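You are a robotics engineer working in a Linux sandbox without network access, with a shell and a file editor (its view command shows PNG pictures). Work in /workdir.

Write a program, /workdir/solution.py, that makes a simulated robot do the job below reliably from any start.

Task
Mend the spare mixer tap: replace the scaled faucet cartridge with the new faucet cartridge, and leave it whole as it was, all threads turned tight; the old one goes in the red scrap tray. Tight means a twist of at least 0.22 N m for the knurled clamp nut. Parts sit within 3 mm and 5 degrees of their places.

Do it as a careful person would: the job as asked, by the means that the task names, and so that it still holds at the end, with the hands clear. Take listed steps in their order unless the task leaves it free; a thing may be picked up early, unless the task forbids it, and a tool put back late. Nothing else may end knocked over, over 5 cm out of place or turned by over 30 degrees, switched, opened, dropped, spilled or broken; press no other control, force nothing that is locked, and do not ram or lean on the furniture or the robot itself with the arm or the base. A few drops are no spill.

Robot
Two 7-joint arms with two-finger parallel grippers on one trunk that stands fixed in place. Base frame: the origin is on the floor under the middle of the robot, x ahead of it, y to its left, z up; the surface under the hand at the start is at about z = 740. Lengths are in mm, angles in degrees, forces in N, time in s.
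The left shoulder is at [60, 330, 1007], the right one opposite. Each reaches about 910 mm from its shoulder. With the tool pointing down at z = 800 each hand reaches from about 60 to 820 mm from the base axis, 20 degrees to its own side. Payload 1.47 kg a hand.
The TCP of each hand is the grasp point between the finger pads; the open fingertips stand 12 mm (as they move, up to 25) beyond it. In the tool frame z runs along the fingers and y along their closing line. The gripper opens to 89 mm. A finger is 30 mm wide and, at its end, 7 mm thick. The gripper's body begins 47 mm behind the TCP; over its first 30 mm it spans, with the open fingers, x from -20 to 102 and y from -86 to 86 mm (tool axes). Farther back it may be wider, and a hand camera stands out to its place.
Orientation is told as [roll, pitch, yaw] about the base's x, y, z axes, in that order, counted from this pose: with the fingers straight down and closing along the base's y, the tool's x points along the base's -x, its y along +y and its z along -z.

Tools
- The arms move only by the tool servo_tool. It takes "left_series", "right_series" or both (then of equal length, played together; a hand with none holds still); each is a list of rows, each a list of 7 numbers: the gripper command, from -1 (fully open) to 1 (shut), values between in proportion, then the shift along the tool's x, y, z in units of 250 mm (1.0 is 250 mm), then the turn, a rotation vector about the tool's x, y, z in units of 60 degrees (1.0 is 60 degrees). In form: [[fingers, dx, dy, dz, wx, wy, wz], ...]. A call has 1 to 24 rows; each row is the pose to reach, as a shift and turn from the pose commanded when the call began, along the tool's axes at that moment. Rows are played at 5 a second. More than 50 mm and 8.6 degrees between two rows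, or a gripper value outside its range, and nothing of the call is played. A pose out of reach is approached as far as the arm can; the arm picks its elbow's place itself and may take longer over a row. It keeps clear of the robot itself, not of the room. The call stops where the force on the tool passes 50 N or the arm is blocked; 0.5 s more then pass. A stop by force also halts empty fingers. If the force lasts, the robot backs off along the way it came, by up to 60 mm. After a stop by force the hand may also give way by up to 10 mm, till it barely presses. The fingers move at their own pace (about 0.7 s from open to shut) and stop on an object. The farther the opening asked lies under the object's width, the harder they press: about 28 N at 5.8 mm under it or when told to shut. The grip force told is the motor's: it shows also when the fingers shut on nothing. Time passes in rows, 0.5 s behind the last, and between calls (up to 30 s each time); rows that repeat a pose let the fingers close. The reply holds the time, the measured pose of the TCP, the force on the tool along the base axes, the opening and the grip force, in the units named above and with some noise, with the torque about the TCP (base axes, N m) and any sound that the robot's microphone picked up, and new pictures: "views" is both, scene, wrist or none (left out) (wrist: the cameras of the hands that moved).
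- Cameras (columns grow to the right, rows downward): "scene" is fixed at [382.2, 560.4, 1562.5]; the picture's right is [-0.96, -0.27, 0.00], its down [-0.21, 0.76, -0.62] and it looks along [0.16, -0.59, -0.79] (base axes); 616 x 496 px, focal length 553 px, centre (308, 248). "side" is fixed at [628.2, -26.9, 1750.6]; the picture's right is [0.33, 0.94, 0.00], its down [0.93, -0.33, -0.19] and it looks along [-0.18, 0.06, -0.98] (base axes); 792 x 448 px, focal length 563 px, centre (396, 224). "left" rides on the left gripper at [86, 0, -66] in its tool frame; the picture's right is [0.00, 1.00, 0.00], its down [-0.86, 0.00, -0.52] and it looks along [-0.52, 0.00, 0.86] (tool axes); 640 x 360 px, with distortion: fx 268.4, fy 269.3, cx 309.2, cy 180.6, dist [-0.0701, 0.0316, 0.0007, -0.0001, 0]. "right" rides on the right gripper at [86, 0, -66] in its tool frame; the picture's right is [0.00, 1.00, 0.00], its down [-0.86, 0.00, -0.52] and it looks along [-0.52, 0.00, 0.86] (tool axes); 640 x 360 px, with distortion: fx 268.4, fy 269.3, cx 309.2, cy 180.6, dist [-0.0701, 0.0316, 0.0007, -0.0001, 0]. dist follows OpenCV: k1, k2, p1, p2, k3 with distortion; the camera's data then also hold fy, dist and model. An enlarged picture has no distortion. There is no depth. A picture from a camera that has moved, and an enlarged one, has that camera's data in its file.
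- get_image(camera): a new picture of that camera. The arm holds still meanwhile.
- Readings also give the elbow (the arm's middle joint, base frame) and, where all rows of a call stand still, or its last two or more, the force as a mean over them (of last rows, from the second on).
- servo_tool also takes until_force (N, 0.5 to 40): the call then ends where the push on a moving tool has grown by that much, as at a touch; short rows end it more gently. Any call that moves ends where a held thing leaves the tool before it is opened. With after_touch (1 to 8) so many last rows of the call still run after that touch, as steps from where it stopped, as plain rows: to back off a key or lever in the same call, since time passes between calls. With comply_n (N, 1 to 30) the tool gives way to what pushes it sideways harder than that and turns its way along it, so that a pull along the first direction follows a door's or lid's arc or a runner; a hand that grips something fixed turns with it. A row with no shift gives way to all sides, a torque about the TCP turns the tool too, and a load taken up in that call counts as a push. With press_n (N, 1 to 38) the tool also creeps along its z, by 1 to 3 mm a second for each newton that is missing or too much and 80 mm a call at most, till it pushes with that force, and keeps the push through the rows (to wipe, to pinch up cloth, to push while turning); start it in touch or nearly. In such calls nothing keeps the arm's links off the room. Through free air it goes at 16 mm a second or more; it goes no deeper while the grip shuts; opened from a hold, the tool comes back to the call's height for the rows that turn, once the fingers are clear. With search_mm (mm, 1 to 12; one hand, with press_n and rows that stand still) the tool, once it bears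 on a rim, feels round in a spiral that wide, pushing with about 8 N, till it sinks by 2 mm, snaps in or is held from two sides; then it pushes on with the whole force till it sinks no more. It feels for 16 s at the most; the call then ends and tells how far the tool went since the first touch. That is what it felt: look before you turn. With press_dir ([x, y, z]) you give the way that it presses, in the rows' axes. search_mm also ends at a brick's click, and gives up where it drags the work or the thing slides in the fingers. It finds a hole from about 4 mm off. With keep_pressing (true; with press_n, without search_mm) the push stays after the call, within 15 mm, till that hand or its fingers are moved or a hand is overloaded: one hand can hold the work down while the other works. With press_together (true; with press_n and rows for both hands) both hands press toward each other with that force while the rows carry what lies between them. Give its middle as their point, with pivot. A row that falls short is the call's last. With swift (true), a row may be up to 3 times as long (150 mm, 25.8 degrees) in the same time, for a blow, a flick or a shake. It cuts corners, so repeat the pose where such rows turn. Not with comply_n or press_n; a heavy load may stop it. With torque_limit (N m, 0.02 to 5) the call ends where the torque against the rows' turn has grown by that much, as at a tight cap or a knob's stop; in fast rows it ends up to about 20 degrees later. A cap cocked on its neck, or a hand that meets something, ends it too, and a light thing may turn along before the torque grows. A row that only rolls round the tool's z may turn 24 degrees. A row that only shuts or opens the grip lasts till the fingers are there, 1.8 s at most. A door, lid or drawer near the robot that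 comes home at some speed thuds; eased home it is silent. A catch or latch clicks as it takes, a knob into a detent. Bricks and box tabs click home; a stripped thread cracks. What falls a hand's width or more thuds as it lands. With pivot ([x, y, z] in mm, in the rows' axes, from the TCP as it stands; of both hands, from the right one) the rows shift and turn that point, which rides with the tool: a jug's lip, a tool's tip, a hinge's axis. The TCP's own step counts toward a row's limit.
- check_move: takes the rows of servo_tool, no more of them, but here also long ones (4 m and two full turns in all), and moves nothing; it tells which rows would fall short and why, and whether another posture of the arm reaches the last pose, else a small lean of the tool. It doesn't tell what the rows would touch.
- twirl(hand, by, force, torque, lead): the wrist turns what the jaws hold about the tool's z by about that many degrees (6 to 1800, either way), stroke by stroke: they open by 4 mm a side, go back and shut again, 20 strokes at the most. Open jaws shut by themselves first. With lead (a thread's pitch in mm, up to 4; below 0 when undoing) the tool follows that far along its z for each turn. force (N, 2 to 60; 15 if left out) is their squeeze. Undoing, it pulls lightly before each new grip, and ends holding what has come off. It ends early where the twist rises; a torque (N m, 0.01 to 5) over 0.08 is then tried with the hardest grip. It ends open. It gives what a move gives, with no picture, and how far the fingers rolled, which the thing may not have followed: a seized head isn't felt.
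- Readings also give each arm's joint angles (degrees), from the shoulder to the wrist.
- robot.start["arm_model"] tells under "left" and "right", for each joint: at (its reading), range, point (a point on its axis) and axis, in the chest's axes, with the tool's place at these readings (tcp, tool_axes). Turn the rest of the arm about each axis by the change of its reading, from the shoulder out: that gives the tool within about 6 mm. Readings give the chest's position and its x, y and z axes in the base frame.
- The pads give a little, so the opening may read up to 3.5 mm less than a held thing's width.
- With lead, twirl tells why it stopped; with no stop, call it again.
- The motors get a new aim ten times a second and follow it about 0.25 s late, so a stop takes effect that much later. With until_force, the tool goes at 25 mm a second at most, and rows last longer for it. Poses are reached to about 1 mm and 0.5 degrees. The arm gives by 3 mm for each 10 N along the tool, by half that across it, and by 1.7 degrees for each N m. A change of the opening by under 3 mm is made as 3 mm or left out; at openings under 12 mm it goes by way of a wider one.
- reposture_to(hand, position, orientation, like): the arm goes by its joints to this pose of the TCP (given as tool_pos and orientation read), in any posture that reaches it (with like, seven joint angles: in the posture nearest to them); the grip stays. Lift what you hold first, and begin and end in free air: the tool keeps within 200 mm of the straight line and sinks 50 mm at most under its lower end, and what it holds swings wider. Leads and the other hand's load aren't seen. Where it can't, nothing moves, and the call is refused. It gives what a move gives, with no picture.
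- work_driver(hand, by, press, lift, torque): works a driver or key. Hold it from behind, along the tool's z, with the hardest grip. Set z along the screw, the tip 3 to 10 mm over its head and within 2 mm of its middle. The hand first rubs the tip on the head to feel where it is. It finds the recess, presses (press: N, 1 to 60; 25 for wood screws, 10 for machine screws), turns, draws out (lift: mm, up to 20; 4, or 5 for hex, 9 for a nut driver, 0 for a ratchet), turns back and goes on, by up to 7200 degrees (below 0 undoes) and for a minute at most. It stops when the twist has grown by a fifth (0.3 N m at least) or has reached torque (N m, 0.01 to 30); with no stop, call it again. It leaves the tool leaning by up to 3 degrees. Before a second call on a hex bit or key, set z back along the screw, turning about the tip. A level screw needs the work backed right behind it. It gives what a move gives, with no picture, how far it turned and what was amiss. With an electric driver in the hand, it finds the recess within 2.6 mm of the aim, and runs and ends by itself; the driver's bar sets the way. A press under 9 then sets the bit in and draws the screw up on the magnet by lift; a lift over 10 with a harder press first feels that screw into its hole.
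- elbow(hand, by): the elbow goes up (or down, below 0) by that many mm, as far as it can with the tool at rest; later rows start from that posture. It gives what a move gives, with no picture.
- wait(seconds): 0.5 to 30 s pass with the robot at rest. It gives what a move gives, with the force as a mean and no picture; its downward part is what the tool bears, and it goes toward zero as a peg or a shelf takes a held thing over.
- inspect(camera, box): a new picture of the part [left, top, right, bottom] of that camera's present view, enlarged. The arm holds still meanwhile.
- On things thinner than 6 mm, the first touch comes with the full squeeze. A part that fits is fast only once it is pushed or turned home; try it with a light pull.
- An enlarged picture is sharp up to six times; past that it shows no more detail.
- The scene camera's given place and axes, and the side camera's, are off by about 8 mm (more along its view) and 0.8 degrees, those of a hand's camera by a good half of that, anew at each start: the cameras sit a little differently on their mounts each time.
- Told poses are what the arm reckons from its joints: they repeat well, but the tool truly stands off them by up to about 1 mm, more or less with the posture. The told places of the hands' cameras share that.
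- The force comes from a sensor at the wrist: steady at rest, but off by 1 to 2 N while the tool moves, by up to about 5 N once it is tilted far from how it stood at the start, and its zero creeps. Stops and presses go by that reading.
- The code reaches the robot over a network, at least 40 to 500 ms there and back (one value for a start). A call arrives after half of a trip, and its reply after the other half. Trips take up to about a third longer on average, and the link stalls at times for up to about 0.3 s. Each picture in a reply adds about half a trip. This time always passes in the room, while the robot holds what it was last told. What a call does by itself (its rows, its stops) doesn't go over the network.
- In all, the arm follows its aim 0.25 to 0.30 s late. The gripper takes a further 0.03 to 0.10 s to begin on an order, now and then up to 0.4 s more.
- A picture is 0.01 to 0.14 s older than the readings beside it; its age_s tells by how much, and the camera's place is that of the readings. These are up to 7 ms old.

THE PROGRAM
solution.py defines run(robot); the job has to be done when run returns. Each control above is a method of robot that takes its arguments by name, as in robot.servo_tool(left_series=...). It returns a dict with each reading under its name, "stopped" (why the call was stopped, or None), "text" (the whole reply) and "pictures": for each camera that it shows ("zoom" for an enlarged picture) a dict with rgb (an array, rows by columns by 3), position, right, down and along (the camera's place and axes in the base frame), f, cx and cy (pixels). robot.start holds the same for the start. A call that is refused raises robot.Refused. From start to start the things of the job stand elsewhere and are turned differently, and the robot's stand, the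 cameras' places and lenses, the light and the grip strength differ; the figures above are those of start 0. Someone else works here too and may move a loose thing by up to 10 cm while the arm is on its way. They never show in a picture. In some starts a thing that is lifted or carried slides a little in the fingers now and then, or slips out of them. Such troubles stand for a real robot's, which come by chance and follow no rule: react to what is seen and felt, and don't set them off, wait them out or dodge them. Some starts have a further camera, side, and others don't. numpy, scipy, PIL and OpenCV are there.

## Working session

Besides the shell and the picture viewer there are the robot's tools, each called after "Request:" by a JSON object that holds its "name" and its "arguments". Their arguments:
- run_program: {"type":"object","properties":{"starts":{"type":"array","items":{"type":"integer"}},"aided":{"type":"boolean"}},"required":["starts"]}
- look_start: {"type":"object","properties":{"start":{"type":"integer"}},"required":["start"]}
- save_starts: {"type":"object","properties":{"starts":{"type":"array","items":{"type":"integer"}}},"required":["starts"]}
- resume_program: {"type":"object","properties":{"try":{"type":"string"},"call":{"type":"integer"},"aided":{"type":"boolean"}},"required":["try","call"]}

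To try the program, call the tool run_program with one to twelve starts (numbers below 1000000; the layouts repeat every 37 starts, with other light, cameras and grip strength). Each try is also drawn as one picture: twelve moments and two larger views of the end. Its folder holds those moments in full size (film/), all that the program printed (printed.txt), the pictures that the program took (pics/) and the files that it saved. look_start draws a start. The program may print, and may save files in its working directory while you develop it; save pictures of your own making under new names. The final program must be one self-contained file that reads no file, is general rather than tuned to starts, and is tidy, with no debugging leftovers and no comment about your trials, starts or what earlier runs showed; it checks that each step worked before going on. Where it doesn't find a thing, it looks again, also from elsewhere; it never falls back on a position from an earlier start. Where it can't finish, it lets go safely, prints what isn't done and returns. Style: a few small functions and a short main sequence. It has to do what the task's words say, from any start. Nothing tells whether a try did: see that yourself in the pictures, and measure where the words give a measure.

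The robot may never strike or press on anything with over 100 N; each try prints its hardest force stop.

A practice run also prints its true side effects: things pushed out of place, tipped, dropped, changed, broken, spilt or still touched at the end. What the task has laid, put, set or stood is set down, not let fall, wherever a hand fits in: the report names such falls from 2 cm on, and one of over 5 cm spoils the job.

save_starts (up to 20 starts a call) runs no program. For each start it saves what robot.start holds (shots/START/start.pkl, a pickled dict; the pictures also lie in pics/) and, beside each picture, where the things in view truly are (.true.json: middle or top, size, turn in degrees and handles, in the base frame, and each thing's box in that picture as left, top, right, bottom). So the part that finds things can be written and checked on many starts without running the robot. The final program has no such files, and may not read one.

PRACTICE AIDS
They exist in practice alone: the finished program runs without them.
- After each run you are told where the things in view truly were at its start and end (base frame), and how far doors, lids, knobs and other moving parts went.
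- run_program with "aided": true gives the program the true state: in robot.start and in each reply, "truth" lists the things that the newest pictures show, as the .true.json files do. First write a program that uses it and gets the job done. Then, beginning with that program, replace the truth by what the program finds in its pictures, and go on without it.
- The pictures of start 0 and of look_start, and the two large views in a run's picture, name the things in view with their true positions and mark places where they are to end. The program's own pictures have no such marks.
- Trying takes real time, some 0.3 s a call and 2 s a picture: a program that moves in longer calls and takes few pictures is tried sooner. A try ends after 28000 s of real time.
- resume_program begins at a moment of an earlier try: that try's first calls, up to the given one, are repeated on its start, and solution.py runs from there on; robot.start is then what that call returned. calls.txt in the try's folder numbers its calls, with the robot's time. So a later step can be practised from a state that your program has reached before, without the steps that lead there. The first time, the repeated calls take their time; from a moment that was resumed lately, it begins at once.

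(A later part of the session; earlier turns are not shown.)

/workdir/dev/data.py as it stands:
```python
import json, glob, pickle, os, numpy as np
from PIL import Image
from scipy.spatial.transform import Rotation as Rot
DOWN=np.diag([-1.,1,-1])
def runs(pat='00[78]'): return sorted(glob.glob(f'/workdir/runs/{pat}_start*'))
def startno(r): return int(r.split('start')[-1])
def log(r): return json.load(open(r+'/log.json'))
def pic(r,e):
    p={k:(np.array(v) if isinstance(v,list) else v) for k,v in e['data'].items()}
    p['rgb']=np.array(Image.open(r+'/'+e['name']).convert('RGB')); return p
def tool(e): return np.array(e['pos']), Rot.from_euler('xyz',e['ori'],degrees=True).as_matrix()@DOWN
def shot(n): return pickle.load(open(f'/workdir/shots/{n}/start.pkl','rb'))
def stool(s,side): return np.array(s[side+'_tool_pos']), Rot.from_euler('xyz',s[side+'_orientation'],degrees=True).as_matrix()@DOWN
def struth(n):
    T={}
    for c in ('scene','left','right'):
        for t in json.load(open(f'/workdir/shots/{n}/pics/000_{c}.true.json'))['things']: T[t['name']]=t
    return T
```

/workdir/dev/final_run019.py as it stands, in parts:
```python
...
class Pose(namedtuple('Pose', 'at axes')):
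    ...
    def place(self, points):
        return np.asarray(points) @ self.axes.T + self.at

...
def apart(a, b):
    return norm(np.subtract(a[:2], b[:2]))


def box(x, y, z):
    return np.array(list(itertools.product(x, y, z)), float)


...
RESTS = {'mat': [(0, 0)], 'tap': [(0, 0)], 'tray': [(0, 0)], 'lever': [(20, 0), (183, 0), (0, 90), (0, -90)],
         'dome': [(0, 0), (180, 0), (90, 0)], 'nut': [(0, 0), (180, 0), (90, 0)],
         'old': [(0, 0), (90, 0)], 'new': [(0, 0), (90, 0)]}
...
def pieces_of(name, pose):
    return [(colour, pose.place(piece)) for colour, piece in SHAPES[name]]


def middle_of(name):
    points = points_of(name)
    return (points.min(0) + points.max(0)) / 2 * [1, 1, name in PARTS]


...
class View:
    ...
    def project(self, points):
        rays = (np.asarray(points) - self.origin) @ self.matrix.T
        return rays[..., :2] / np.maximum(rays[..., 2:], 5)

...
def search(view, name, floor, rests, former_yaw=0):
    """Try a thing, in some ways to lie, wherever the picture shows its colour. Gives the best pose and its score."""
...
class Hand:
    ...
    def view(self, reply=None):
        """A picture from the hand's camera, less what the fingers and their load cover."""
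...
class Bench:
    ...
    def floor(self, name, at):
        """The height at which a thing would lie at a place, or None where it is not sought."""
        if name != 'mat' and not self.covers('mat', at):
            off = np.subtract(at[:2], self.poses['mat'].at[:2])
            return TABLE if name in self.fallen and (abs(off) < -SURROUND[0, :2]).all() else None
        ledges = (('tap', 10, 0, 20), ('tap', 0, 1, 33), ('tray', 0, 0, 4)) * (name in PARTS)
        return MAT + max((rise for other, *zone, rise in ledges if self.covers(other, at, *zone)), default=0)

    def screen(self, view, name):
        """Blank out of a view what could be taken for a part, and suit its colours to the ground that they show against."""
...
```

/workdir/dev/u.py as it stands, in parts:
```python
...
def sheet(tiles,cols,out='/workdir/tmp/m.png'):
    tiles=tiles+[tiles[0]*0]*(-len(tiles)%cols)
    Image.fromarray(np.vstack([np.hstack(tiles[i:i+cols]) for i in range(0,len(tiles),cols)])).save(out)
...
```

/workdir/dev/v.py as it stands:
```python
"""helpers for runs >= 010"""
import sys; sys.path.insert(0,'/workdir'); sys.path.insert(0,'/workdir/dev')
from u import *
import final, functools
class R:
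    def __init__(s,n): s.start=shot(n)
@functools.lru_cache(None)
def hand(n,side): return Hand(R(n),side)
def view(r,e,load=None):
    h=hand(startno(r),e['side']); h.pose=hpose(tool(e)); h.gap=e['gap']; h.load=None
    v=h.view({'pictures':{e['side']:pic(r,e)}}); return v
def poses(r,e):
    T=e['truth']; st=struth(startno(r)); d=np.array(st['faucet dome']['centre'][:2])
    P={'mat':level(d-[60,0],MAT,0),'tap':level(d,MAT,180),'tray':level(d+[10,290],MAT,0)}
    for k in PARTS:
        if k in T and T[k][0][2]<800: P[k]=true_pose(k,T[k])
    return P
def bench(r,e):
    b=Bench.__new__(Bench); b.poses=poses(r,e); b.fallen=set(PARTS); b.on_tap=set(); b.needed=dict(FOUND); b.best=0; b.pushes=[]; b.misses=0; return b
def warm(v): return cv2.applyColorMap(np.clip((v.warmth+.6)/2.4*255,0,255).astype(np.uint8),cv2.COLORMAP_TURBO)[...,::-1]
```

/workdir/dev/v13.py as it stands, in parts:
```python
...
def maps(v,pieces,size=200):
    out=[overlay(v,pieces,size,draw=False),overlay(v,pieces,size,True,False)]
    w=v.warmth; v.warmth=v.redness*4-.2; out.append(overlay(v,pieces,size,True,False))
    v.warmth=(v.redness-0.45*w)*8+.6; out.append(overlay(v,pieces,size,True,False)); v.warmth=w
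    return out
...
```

```bash
cd /workdir && for n in 5 7 9 14 17 18; do echo "=========== $n"; python dev/ev.py 019_start$n 90 | cut -c1-330; done; grep -h "stopped.*N\b" runs/019_start12/trace.txt | grep -v feel | cut -c1-330 | head
```

```text
=========== 5
99 F(-50,-316,31) v7(-42,-324,6)y138u0.9 T:lever(15,-319,12)y27t177
   == CARRY the fingers are empty
99 
   == DROPPED lever
144 s8(32,-353,6)y116u0.9s0.68 s9(34,-354,6)y117u0.9s0.82 GT(30,-345,31)y-63l-20 v10(32,-351,6)y116u0.9 FLIP GT(31,-348,42)y-154l-0 v11(36,-348,27)y-60u-1.0 F(35,-348,41) v12(34,-347,27)y-62u-1.0 T:lever(-70,-279,12)y-40t177 s13(-89,-305,27)y-129u-1.0s0.70
   == RECOVERED lever
173 s14(-126,-182,0)y-116u1.0s0.73 GT(-126,-182,24)y154l-0 v15(-127,-182,0)y-116u1.0 F(-127,-181,25) v16(-128,-181,0)y-116u1.0 T:dome(-52,-71,44)y-175t12
   == DROPPED dome
202 s17(-49,-73,20)y0u1.0s0.59 P(-2,-60,63) T:dome(-140,-131,16)y76t180 P(-70,-78,64) P(-62,-76,64)
   == _recover dome: it had to be pushed clear
242 s18(-138,-130,33)y0u-1.0s0.70 s19(-137,-130,33)y0u-1.0s0.72 GT(-137,-130,34)y180l-0 v20(-135,-130,33)y0u-1.0 F(-135,-130,34) v21(-138,-130,33)y0u-1.0 T:dome(11,-321,16)y36t180 s22(13,-322,33)y0u-1.0s0.72
   == RECOVERED dome
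271 s23(-89,-305,27)y-129u-1.0s0.69 GT(-89,-305,42)y141l0 v24(-87,-306,27)y-127u-1.0 F(-86,-305,42) v25(-87,-306,27)y-127u-1.0 T:lever(76,-463,4)y-138t176
   == DROPPED lever
302 s26(54,-438,19)y133u-1.0s0.76 GF(54,-439,34)y43l0 v27(58,-435,19)y130u-1.0 F(58,-436,34) T:lever(-64,-182,12)y-24t177 s28(-75,-213,27)y-113u-1.0s0.70
   == RECOVERED lever
338 s29(13,-322,33)y0u-1.0s0.72 GT(13,-322,34)y139l-0 v30(13,-322,33)y0u-1.0 F(14,-322,35) v31(17,-321,33)y0u-1.0 T:dome(-64,74,38)y-32t180
   == DROPPED dome
400 x x x x x x x x x x x x x
   == _recover dome: cannot see the dome
411 
   == _recover dome: it is not on the tap
421 s46(-73,88,47)y-72u0.0s0.49 s47(-63,76,53)y0u-1.0s0.26 GT(-63,76,54)y91l0 x
   == _recover dome: it is not where it was
429 s49(-64,76,53)y0u-1.0s0.27 GT(-64,76,54)y90l-0 x
   == _recover dome: it is not where it was
455 s51(-64,76,53)y0u-1.0s0.27 P(-16,63,63) T:dome(-116,82,27)y-40t127 P(-84,82,64) P(-76,79,63)
   == _recover dome: it had to be pushed clear
478 s52(-105,69,27)y139u0.0s0.50 s53(-138,87,27)y-14u0.0s0.49 s54(-136,85,27)y-6u0.0s0.52 GF(-138,86,44)y174l20 v55(-142,89,27)y-14u0.0 F(-142,90,44) T:dome(-137,90,16)y-41t180
   == _recover dome: the fingers are empty
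517 s56(-134,92,33)y0u-1.0s0.65 GT(-134,92,34)y135l-0 v57(-129,87,33)y0u-1.0 F(-130,87,34) x T:dome(-73,-316,16)y-41t180 s59(-70,-317,33)y-90u-1.0s0.73
   == RECOVERED dome
543 s60(-75,-213,27)y-113u-1.0s0.71 GT(-75,-213,42)y157l0 v61(-74,-214,27)y-112u-1.0 F(-74,-213,41) v62(-74,-214,27)y-112u-1.0 T:lever(-1,-388,10)y-6t170
   == DROPPED lever
577 s63(-4,-421,19)y-99u-1.0s0.78 GF(-4,-421,34)y-9l0 v64(0,-422,19)y-91u-1.0 F(0,-421,33) T:lever(-109,-223,12)y142t177 s65(-86,-197,27)y50u-1.0s0.72
   == RECOVERED lever
612 s66(-70,-317,33)y-90u-1.0s0.72 GT(-70,-317,34)y137l0 v67(-70,-318,33)y-90u-1.0 F(-69,-318,34) v68(-71,-317,33)y-90u-1.0 T:dome(-126,83,28)y95t93
   == DROPPED dome
643 s69(-142,85,27)y-6u0.0s0.50 s70(-139,86,27)y-14u0.0s0.48 P(-93,121,30) T:dome(-162,44,28)y125t87 P(-142,72,31) T:dome(-161,45,28)y127t90 P(-137,77,30)
   == _recover dome: it had to be pushed clear
669 s71(-148,53,27)y-145u0.0s0.55 s72(-150,52,27)y-141u0.0s0.53 P(-164,-6,34) T:dome(-119,111,17)y110t179 P(-164,64,34) T:dome(-119,111,16)y110t180 P(-165,56,34)
   == _recover dome: it had to be pushed clear
698 s73(-116,113,33)y0u-1.0s0.59 s74(-127,119,27)y-39u0.0s0.52 P(-146,71,30) T:dome(-78,156,16)y92t180 P(-110,131,31) P(-115,124,31)
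   == _recover dome: it had to be pushed clear
s75(-74,157,33)y0u-1.0s0.61 s76(-75,156,33)y0u-1.0s0.51 GT(-75,156,34)y88l-0 v77(-75,149,33)y0u-1.0 F(-75,149,34) v78(-75,151,33)y0u-1.0 T:dome(-68,-321,17)y47t180
=========== 7
108 T:dome(-148,-423,8)y-40t0
   == DROPPED dome
167 x x x x x x x x x x x x x
   == _recover dome: cannot see the dome
184 
   == _recover dome: it is not on the tap
230 x x x x x s27(-145,-423,-8)y0u1.0s0.54 s28(-150,-420,25)y0u-1.0s0.43 GF(-150,-420,26)y135l-0 v29(-153,-416,25)y0u-1.0 F(-152,-417,25) T:dome(-258,-68,-723)y72t140
   == _recover dome: the fingers are empty
283 T:dome(-252,-55,-732)y145t180 x x x x x x x x x x x x x
   == _recover dome: cannot see the dome
298 
   == _recover dome: it is not on the tap
317 s44(146,102,19)y110u0.0s0.26 x x s47(146,134,19)y-94u0.0s0.26 s48(144,138,19)y-96u0.0s0.29
   == _recover dome: there is no room to take it
317 s49(141,138,19)y-96u0.0s0.29
   == _recover dome: there is no room to take it
317 s50(143,138,19)y-96u0.0s0.30
   == _recover dome: there is no room to take it
317 
   == FAILED dome 8 tries have failed
346 s51(39,-341,6)y138u0.9s0.85 GT(32,-335,31)y138l20 v52(40,-341,6)y138u0.9 F(33,-335,31) v53(40,-340,6)y138u0.9 T:lever(-25,-189,15)y-54t88
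   == DROPPED lever
382 x s55(-14,-153,18)y-78u0.0s0.63 x x s58(-16,-149,18)y-78u0.0s0.65 s59(-11,-151,18)y-82u0.0s0.52 GT(-6,-151,33)y8l-0 v60(-14,-150,18)y-76u0.0 F(-10,-149,33) x
   == _recover lever: it is not between the fingers
403 s62(-11,-153,18)y-80u0.0s0.53 GT(-6,-152,33)y10l-0 v63(-13,-150,18)y-76u0.0 F(-9,-149,33) x T:lever(-20,-182,12)y-177t177
   == _recover lever: the fingers are empty
437 s65(-20,-151,27)y92u-1.0s0.77 GT(-20,-151,42)y2l0 v66(-20,-148,27)y94u-1.0 F(-20,-149,41) v67(-20,-148,27)y94u-1.0 T:lever(-66,-298,12)y-41t177 s68(-86,-326,27)y-129u-1.0s0.65
   == RECOVERED lever
467 s69(-86,-326,27)y-129u-1.0s0.65 GT(-86,-325,42)y141l0 v70(-84,-325,27)y-129u-1.0 F(-83,-324,41) v71(-80,-327,27)y-125u-1.0 T:lever(-151,-388,10)y15t169
   == DROPPED lever
490 s72(-142,-421,19)y-76u-1.0s0.86 GF(-142,-420,34)y14l0 v73(-143,-426,19)y-76u-1.0 F(-143,-426,34) T:lever(-151,-379,11)y15t167
   == _recover lever: the fingers are empty
507 s74(-144,-411,27)y-77u-1.0s0.84 GF(-144,-410,42)y13l0 v75(-140,-410,27)y-75u-1.0 F(-139,-409,41) T:lever(-142,-389,9)y6t170
   == _recover lever: the grip is not right
527 s76(-141,-422,27)y-86u-1.0s0.81 GF(-141,-421,42)y4l0 v77(-128,-423,27)y-78u-1.0 F(-128,-423,42) T:lever(-124,-402,9)y-22t171
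   == _recover lever: the grip is not right
546 s78(-138,-432,27)y-114u-1.0s0.77 GF(-138,-431,42)y-24l-0 v79(-133,-429,27)y-114u-1.0 F(-132,-429,42) T:lever(-117,-411,8)y-37t171
   == _recover lever: the grip is not right
565 s80(-139,-435,27)y-130u-1.0s0.73 GF(-139,-435,42)y-40l0 v81(-127,-443,27)y-121u-1.0 F(-127,-442,42) T:lever(-101,-426,4)y-74t177
   == _recover lever: the grip is not right
578 s82(-135,-434,27)y-163u-1.0s0.77 GF(-135,-434,42)y-73l0 x
   == _recover lever: it is not where it was
589 s84(-136,-434,27)y-163u-1.0s0.75 GF(-135,-434,42)y-73l0 x
   == _recover lever: it is not where it was
600 s86(-136,-433,27)y-164u-1.0s0.74 GF(-136,-433,42)y-74l-0 x
   == _recover lever: it is not where it was
600 
   == FAILED lever 8 tries have failed

=========== 9
109 v6(-108,-187,0)y-123u1.0 F(-108,-186,24) v7(-109,-186,0)y-123u1.0 T:dome(-5,58,49)y-110t0
   == DROPPED dome
171 x x x x x x x x x x x x x
   == _recover dome: cannot see the dome
185 
   == _recover dome: it is not on the tap
268 s22(-5,52,60)y88u0.0s0.22 x s24(-60,50,47)y-18u0.0s0.41 x x x x x s30(132,-176,19)y88u0.0s0.21 x x x x x x x
   == _recover dome: cannot see the dome
281 
   == _recover dome: it is not on the tap
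365 s39(-43,49,47)y-78u0.0s0.21 x s41(-58,49,47)y-54u0.0s0.36 x x x x x s47(132,-140,19)y-87u0.0s0.23 x x x x x x x
   == _recover dome: cannot see the dome
380 
   == _recover dome: it is not on the tap
453 x s57(-4,52,60)y93u0.0s0.23 x x x x x x x x x x x x
   == _recover dome: cannot see the dome
468 
   == _recover dome: it is not on the tap
468 
   == FAILED dome 8 tries have failed
493 s71(-44,-333,6)y133u0.9s0.87 GT(-50,-326,31)y133l20 v72(-44,-332,6)y133u0.9 F(-50,-326,31) v73(-44,-333,6)y133u0.9 T:lever(-129,-492,4)y149t177
   == DROPPED lever
571 x x s76(-108,-462,19)y58u-1.0s0.59 x x x x x x x x x x x
   == _recover lever: cannot see the lever
586 
   == _recover lever: it is not on the tap
649 x x x x s93(-107,-458,19)y62u-1.0s0.55 s94(-112,-462,19)y62u-1.0s0.52 GF(-112,-462,34)y-28l-0 v95(-100,-466,19)y42u-1.0 F(-100,-466,33) T:lever(-70,-265,12)y-21t177 s96(-82,-298,27)y-110u-1.0s0.72
   == RECOVERED lever
685 s97(-26,-155,0)y0u1.0s0.49 GT(-26,-154,78)y105l-0 v99(-26,-155,0)y-165u1.0 F(-26,-155,77) v100(-26,-154,0)y-165u1.0 T:new(-52,158,21)y4t82
   == DROPPED new
697 s101(-50,121,18)y92u0.0s0.72 GT(-50,137,33)y92l0 T:new(36,219,19)y100t90 x
   == _recover new: it is not where it was
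725 s103(1,211,18)y11u0.0s0.62 s104(0,210,18)y11u0.0s0.67 P(18,256,30) T:new(44,153,16)y-89t90 P(18,186,30) P(18,194,30)
   == _recover new: it had to be pushed clear
s105(9,149,18)y5u0.0s0.59 s106(8,150,18)y1u0.0s0.59 GT(24,151,33)y-179l-0
=========== 14
250 s4(-156,-181,0)y-110u1.0s0.79 T:nut(-115,178,8)y45t0 s6(-115,177,0)y-78u1.0s0.86 T:old(26,-240,36)y-28t0 s8(24,-241,0)y68u1.0s0.85 s9(25,-241,0)y71u1.0s0.85 GT(25,-241,78)y161l-0 v10(25,-241,0)y71u1.0 F(24,-241,77) v11(25,-241,0)y69u1.0 T:old(-147,-435,28)y-157t0
   == DROPPED old
318 x x x x x x x x x x x x x
   == _recover old: cannot see the old
335 
   == _recover old: it is not on the tap
392 x x x x s30(-150,-431,-8)y116u1.0s0.60 s31(-150,-434,-8)y16u1.0s0.45 GF(-150,-434,70)y106l-0 v32(-150,-433,-8)y16u1.0 F(-149,-432,69) T:old(25,-240,36)y-29t0 s33(23,-242,0)y160u1.0s0.85
   == RECOVERED old
403 s34(-115,178,0)y-78u1.0s0.85 GT(-115,178,25)y-168l-0 T:nut(-160,233,8)y44t0 x
   == _take nut: it is not where it was
437 s36(-160,232,0)y-78u1.0s0.70 s37(-159,233,0)y-78u1.0s0.84 GT(-159,233,25)y-168l-0 v38(-160,233,0)y-78u1.0 F(-161,233,25) v39(-162,233,0)y-78u1.0 T:nut(-63,88,30)y45t0
   == DROPPED nut
479 s40(-62,87,20)y0u1.0s0.84 GT(-62,87,45)y120l-0 v41(-63,87,20)y0u1.0 F(-63,86,45) v42(-64,88,20)y0u1.0 T:nut(-115,178,8)y117t0 s43(-114,178,0)y72u1.0s0.84
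   == RECOVERED nut
513 s44(-156,-181,0)y-110u1.0s0.78 GT(-156,-181,24)y160l-0 v45(-155,-181,0)y-110u1.0 F(-155,-181,25) v46(-155,-181,0)y-110u1.0 T:dome(-89,-419,12)y-23t8
   == DROPPED dome
551 s47(-94,-416,25)y0u-1.0s0.50 GF(-94,-416,26)y135l-0 v48(-95,-414,25)y0u-1.0 F(-95,-415,26) T:dome(-112,-183,16)y100t0 s49(-113,-184,0)y0u1.0s0.69
   == RECOVERED dome
579 s50(-47,-300,6)y147u0.9s0.87 GT(-55,-296,31)y147l20 v51(-47,-300,6)y147u0.9 F(-54,-296,30) v52(-45,-301,6)y147u0.9 T:lever(-74,-57,30)y-130t22
   == DROPPED lever
608 s53(-48,-81,26)y142u0.9s0.54 P(-11,-68,64) T:lever(-85,-44,31)y150t21 P(-79,-87,64) T:lever(-84,-44,31)y150t20 P(-70,-84,64)
   == _recover lever: it had to be pushed clear
690 x x x x x x x x x x x x x
   == _recover lever: cannot see the lever
704 
   == _recover lever: it is not on the tap
733 s68(-93,-63,27)y52u-1.0s0.45 s69(-100,-74,47)y-116u-1.0s0.49 P(-123,-46,55) T:lever(-82,-70,29)y-127t25 P(-88,-108,54) P(-93,-100,54)
   == _recover lever: it had to be pushed clear

=========== 17
101 v9(-69,-416,10)y-81u0.0 T:new(-54,-426,9)y-85t113 F(-64,-431,27) T:new(-57,-427,9)y-85t107
   == _recover new: the grip is not right
124 T:new(-69,-405,9)y-82t90 s10(-89,-389,10)y-73u0.0s0.49 s11(-87,-390,10)y-74u0.0s0.49 GF(-83,-406,25)y106l-0 v12(-87,-394,10)y-76u0.0 T:new(-72,-406,8)y8t109 F(-84,-410,28)! T:new(-76,-406,9)y19t106
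   == _recover new: the grip is not right
144 T:new(-79,-406,9)y94t90 s13(-98,-389,10)y-72u0.0s0.46 GF(-94,-404,25)y108l-0 v14(-99,-394,10)y-72u0.0 T:new(-81,-408,8)y17t109 F(-93,-410,27) T:new(-83,-409,9)y18t104
   == _recover new: the grip is not right
164 T:new(-86,-413,9)y-75t90 s15(-106,-401,10)y-66u0.0s0.45 GF(-100,-416,25)y114l-0 v16(-105,-405,10)y-70u0.0 T:new(-89,-412,8)y14t110 F(-99,-420,27) T:new(-93,-414,9)y22t104
   == _recover new: the grip is not right
187 T:new(-98,-406,10)y106t90 s17(-119,-396,10)y-64u0.0s0.47 P(-136,-454,31) T:new(-93,-406,10)y90t90 P(-123,-434,31)! T:new(-94,-407,10)y88t90 P(-128,-440,30)
   == _recover new: it had to be pushed clear
207 s18(-111,-388,10)y-76u0.0s0.44 GF(-107,-404,25)y-76l0 v19(-121,-390,10)y-71u0.0 T:new(-96,-407,9)y58t107 F(-115,-406,36)!
   == _recover new: the fingers met something
231 T:new(-102,-407,10)y89t90 s20(-121,-388,10)y-73u0.0s0.42 P(-149,-439,30) T:new(-97,-406,10)y89t90 P(-141,-431,31)! P(-147,-436,31)
   == _recover new: it had to be pushed clear
251 s21(-113,-388,10)y-85u0.0s0.50 GF(-111,-404,25)y-85l0 v22(-121,-391,10)y-77u0.0 T:new(-99,-407,9)y60t107 F(-117,-407,36)!
   == _recover new: the fingers met something
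251 
   == FAILED new 8 tries have failed
286 T:new(-108,-407,10)y89t90 s23(-36,-220,6)y167u0.9s0.87 GT(-44,-218,31)y167l20 v24(-34,-222,6)y168u0.9 F(-43,-220,30) v25(-34,-222,6)y168u0.9 T:lever(-51,-117,24)y5t38
   == DROPPED lever
314 s26(-48,-83,27)y95u-1.0s0.67 T:lever(-51,-117,25)y6t37 P(-48,-83,82)! P(-47,-83,82) T:lever(-51,-117,24)y5t38
   == _recover lever: it had to be pushed clear
346 s27(-50,-85,27)y96u-1.0s0.64 P(-22,-188,30) T:lever(-54,-94,24)y6t38 P(-37,-133,31)! P(-35,-141,30)
   == _recover lever: it had to be pushed clear
375 s28(-44,-60,27)y84u-1.0s0.63 P(-43,-70,80)! T:lever(-54,-94,26)y6t36 P(-43,-68,80) T:lever(-54,-94,24)y6t38
   == _recover lever: it had to be pushed clear
408 s29(-44,-61,27)y85u-1.0s0.61 P(-44,-70,80)! T:lever(-54,-94,25)y6t36 P(-44,-69,80) T:lever(-54,-94,24)y6t38
   == _recover lever: it had to be pushed clear
440 s30(-44,-62,27)y85u-1.0s0.63 P(-44,-71,80)! T:lever(-53,-94,25)y7t37 P(-44,-70,80) T:lever(-54,-94,24)y6t38
   == _recover lever: it had to be pushed clear
473 s31(-44,-62,27)y85u-1.0s0.61 P(-44,-71,80)! T:lever(-53,-94,25)y7t37 P(-44,-70,79) T:lever(-54,-94,24)y7t38
   == _recover lever: it had to be pushed clear
505 s32(-44,-63,27)y85u-1.0s0.61 T:lever(-54,-94,25)y6t38 P(-44,-72,79)! P(-44,-71,79) T:lever(-54,-94,24)y6t38
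   == _recover lever: it had to be pushed clear
535 s33(-44,-62,27)y85u-1.0s0.62 T:lever(-53,-94,24)y8t38 P(-44,-71,79)! P(-44,-71,79)
   == _recover lever: it had to be pushed clear
535 
   == FAILED lever 8 tries have failed

=========== 18
254 T:dome(-107,-318,16)y-48t0 s9(-106,-320,0)y-138u1.0s0.65 T:nut(13,-317,8)y-4t1 s11(14,-318,0)y-135u1.0s0.75 T:old(-110,182,36)y4t0 s13(-108,182,0)y95u1.0s0.91 s14(-108,182,0)y95u1.0s0.91 GT(-108,182,78)y-175l-0 v15(-108,181,0)y97u1.0 F(-108,181,78) v16(-109,181,0)y97u1.0 T:old(37,-420,10)y110t90
   == DROPPED old
295 s17(3,-435,10)y21u0.0s0.68 GF(18,-430,25)y-159l-0 v18(-4,-432,10)y8u0.0 F(12,-430,26) T:old(-57,186,18)y95t90 s19(-91,183,18)y3u0.0s0.89
   == RECOVERED old
304 s20(15,-318,0)y-135u1.0s0.75 GT(15,-318,25)y135l-0 T:nut(59,-277,8)y-8t0 x
   == _take nut: it is not where it was
333 s22(60,-278,0)y-135u1.0s0.77 s23(61,-278,0)y-135u1.0s0.75 GT(61,-278,25)y135l-0 v24(60,-278,0)y-135u1.0 F(61,-278,24) v25(60,-278,0)y-135u1.0 T:nut(-72,81,30)y91t0
   == DROPPED nut
376 T:old(-57,186,17)y95t90 s26(-69,80,20)y0u1.0s0.81 GT(-69,80,45)y120l-0 v27(-68,78,20)y0u1.0 F(-68,79,45) v28(-70,79,20)y0u1.0 T:nut(12,-317,8)y106t1 s29(14,-319,0)y15u1.0s0.75
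   == RECOVERED nut
406 s30(-106,-320,0)y-138u1.0s0.64 GT(-106,-320,24)y132l-0 v31(-104,-322,0)y-138u1.0 F(-105,-322,24) v32(-104,-320,0)y-138u1.0 T:dome(-314,45,-715)y-87t83
   == DROPPED dome
465 T:dome(113,176,-732)y-119t180 x x x x x x x x x x x x x
   == _recover dome: cannot see the dome
483 
   == _recover dome: it is not on the tap
556 x x x x x x x x s55(10,-472,19)y40u0.0s0.21 x x x x x
   == _recover dome: cannot see the dome
570 
   == _recover dome: it is not on the tap
643 x x x x x x x x s70(7,-472,19)y44u0.0s0.21 x x x x x
   == _recover dome: cannot see the dome
656 
   == _recover dome: it is not on the tap
728 x x x x x x x x s85(6,-473,19)y40u0.0s0.21 x x x x x
   == _recover dome: cannot see the dome
744 
   == _recover dome: it is not on the tap
744 
   == FAILED dome 8 tries have failed

[296.7] #141 travel/move r 2  P 615.2 -612.0 781.2 O 0.8 -0.2 44.9 F -1.7 0.9 3.6 M 0.23 0.24 0.06 gap 35.1 gf 27.9 J -8 46 -25 86 22 54 95 |  lever:588.0 -589.0 756.0 y41 t172 stops so far: 1, the hardest at 58 N stopped in row 2 (right hand): the force on the tool passed its limit at 58 N (the readings are from after the stop)
[428.6] #209 travel/move r 2  P 438.6 -606.5 778.8 O 1.1 0.4 -136.1 F -2.0 0.6 5.2 M -0.05 -0.02 -0.04 gap 34.4 gf 27.9 J -20 18 -16 130 10 32 -87 |  lever:465.0 -629.0 752.0 y-141 t177 stops so far: 2, the hardest at 60 N stopped in row 2 (right hand): the force on the tool passed its limit at 60 N (the readings are from after 
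[651.7] #321 travel/move r 2  P 574.3 -582.1 778.5 O 2.3 0.3 -116.0 F 0.7 0.8 3.1 M 0.07 -0.02 0.04 gap 34.4 gf 28.0 J -19 33 -8 106 7 40 -95 |  lever:608.0 -593.0 753.0 y-119 t177 stops so far: 3, the hardest at 60 N stopped in row 2 (right hand): the force on the tool passed its limit at 60 N (the readings are from after the s
```

```bash
cd /workdir/dev && cat > v24.py <<'EOF'
from hard import *
T=[]
for r,i,k in eval(sys.argv[1]):
    r=f'/workdir/runs/019_start{r}'; e=log(r)[i]; b=bench(r,e); b.poses.pop(k,None); v=view(r,e); b.screen(v,k); c=np.array(e['truth'][k][0])
    p,sc=search(v,k,lambda at:b.floor(k,at) if apart(at,c)<90 else None,RESTS[k])
    pcs=pieces_of(k,p) if p else []
    pts=v.project(c+box((-70,70),(-70,70),[0])); cc=pts.mean(0); h=np.ptp(pts,axis=0).max()*.5; S=240; kk=S/2/h; A=np.array([[kk,0,S/2-kk*cc[0]],[0,kk,S/2-kk*cc[1]]])
    m=v.maps[{'nut':'brass','old':'khaki','new':'blue'}.get(k,'metal')]*v.seen; ims=[]
    for src in ((255*(v.rgb/255.)**.6).astype(np.uint8),warm(v),np.repeat(((m+1)*127).astype(np.uint8)[...,None],3,2)):
        im=cv2.warpAffine(np.ascontiguousarray(src),A,(S,S))
        for _,q in pcs*(len(ims)>1): cv2.polylines(im,[cv2.convexHull(np.round((v.project(q)*kk+A[:,2])*16).astype(np.int32))],True,(255,0,255),1,cv2.LINE_AA,4)
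        ims.append(im)
    im=np.hstack(ims); cv2.putText(im,f'{r[-7:]}:{i} {k} s{sc:.2f} e{apart(p.place(middle_of(k)),c) if p else 0:.0f} u{p.upright if p else 0:.1f}',(2,12),0,.45,(255,255,0),1); T.append(im)
sheet(T,3)
EOF
python v24.py "[(1,54,'dome'),(1,55,'dome'),(1,56,'dome'),(1,57,'dome'),(3,40,'dome'),(3,41,'dome'),(3,42,'dome'),(3,43,'dome'),(4,10,'dome'),(4,11,'dome'),(4,13,'dome'),(4,14,'dome'),(4,87,'new'),(4,88,'new'),(2,40,'lever'),(2,41,'lever'),(0,15,'nut'),(0,16,'nut')]"
```

```text
(no output)
```

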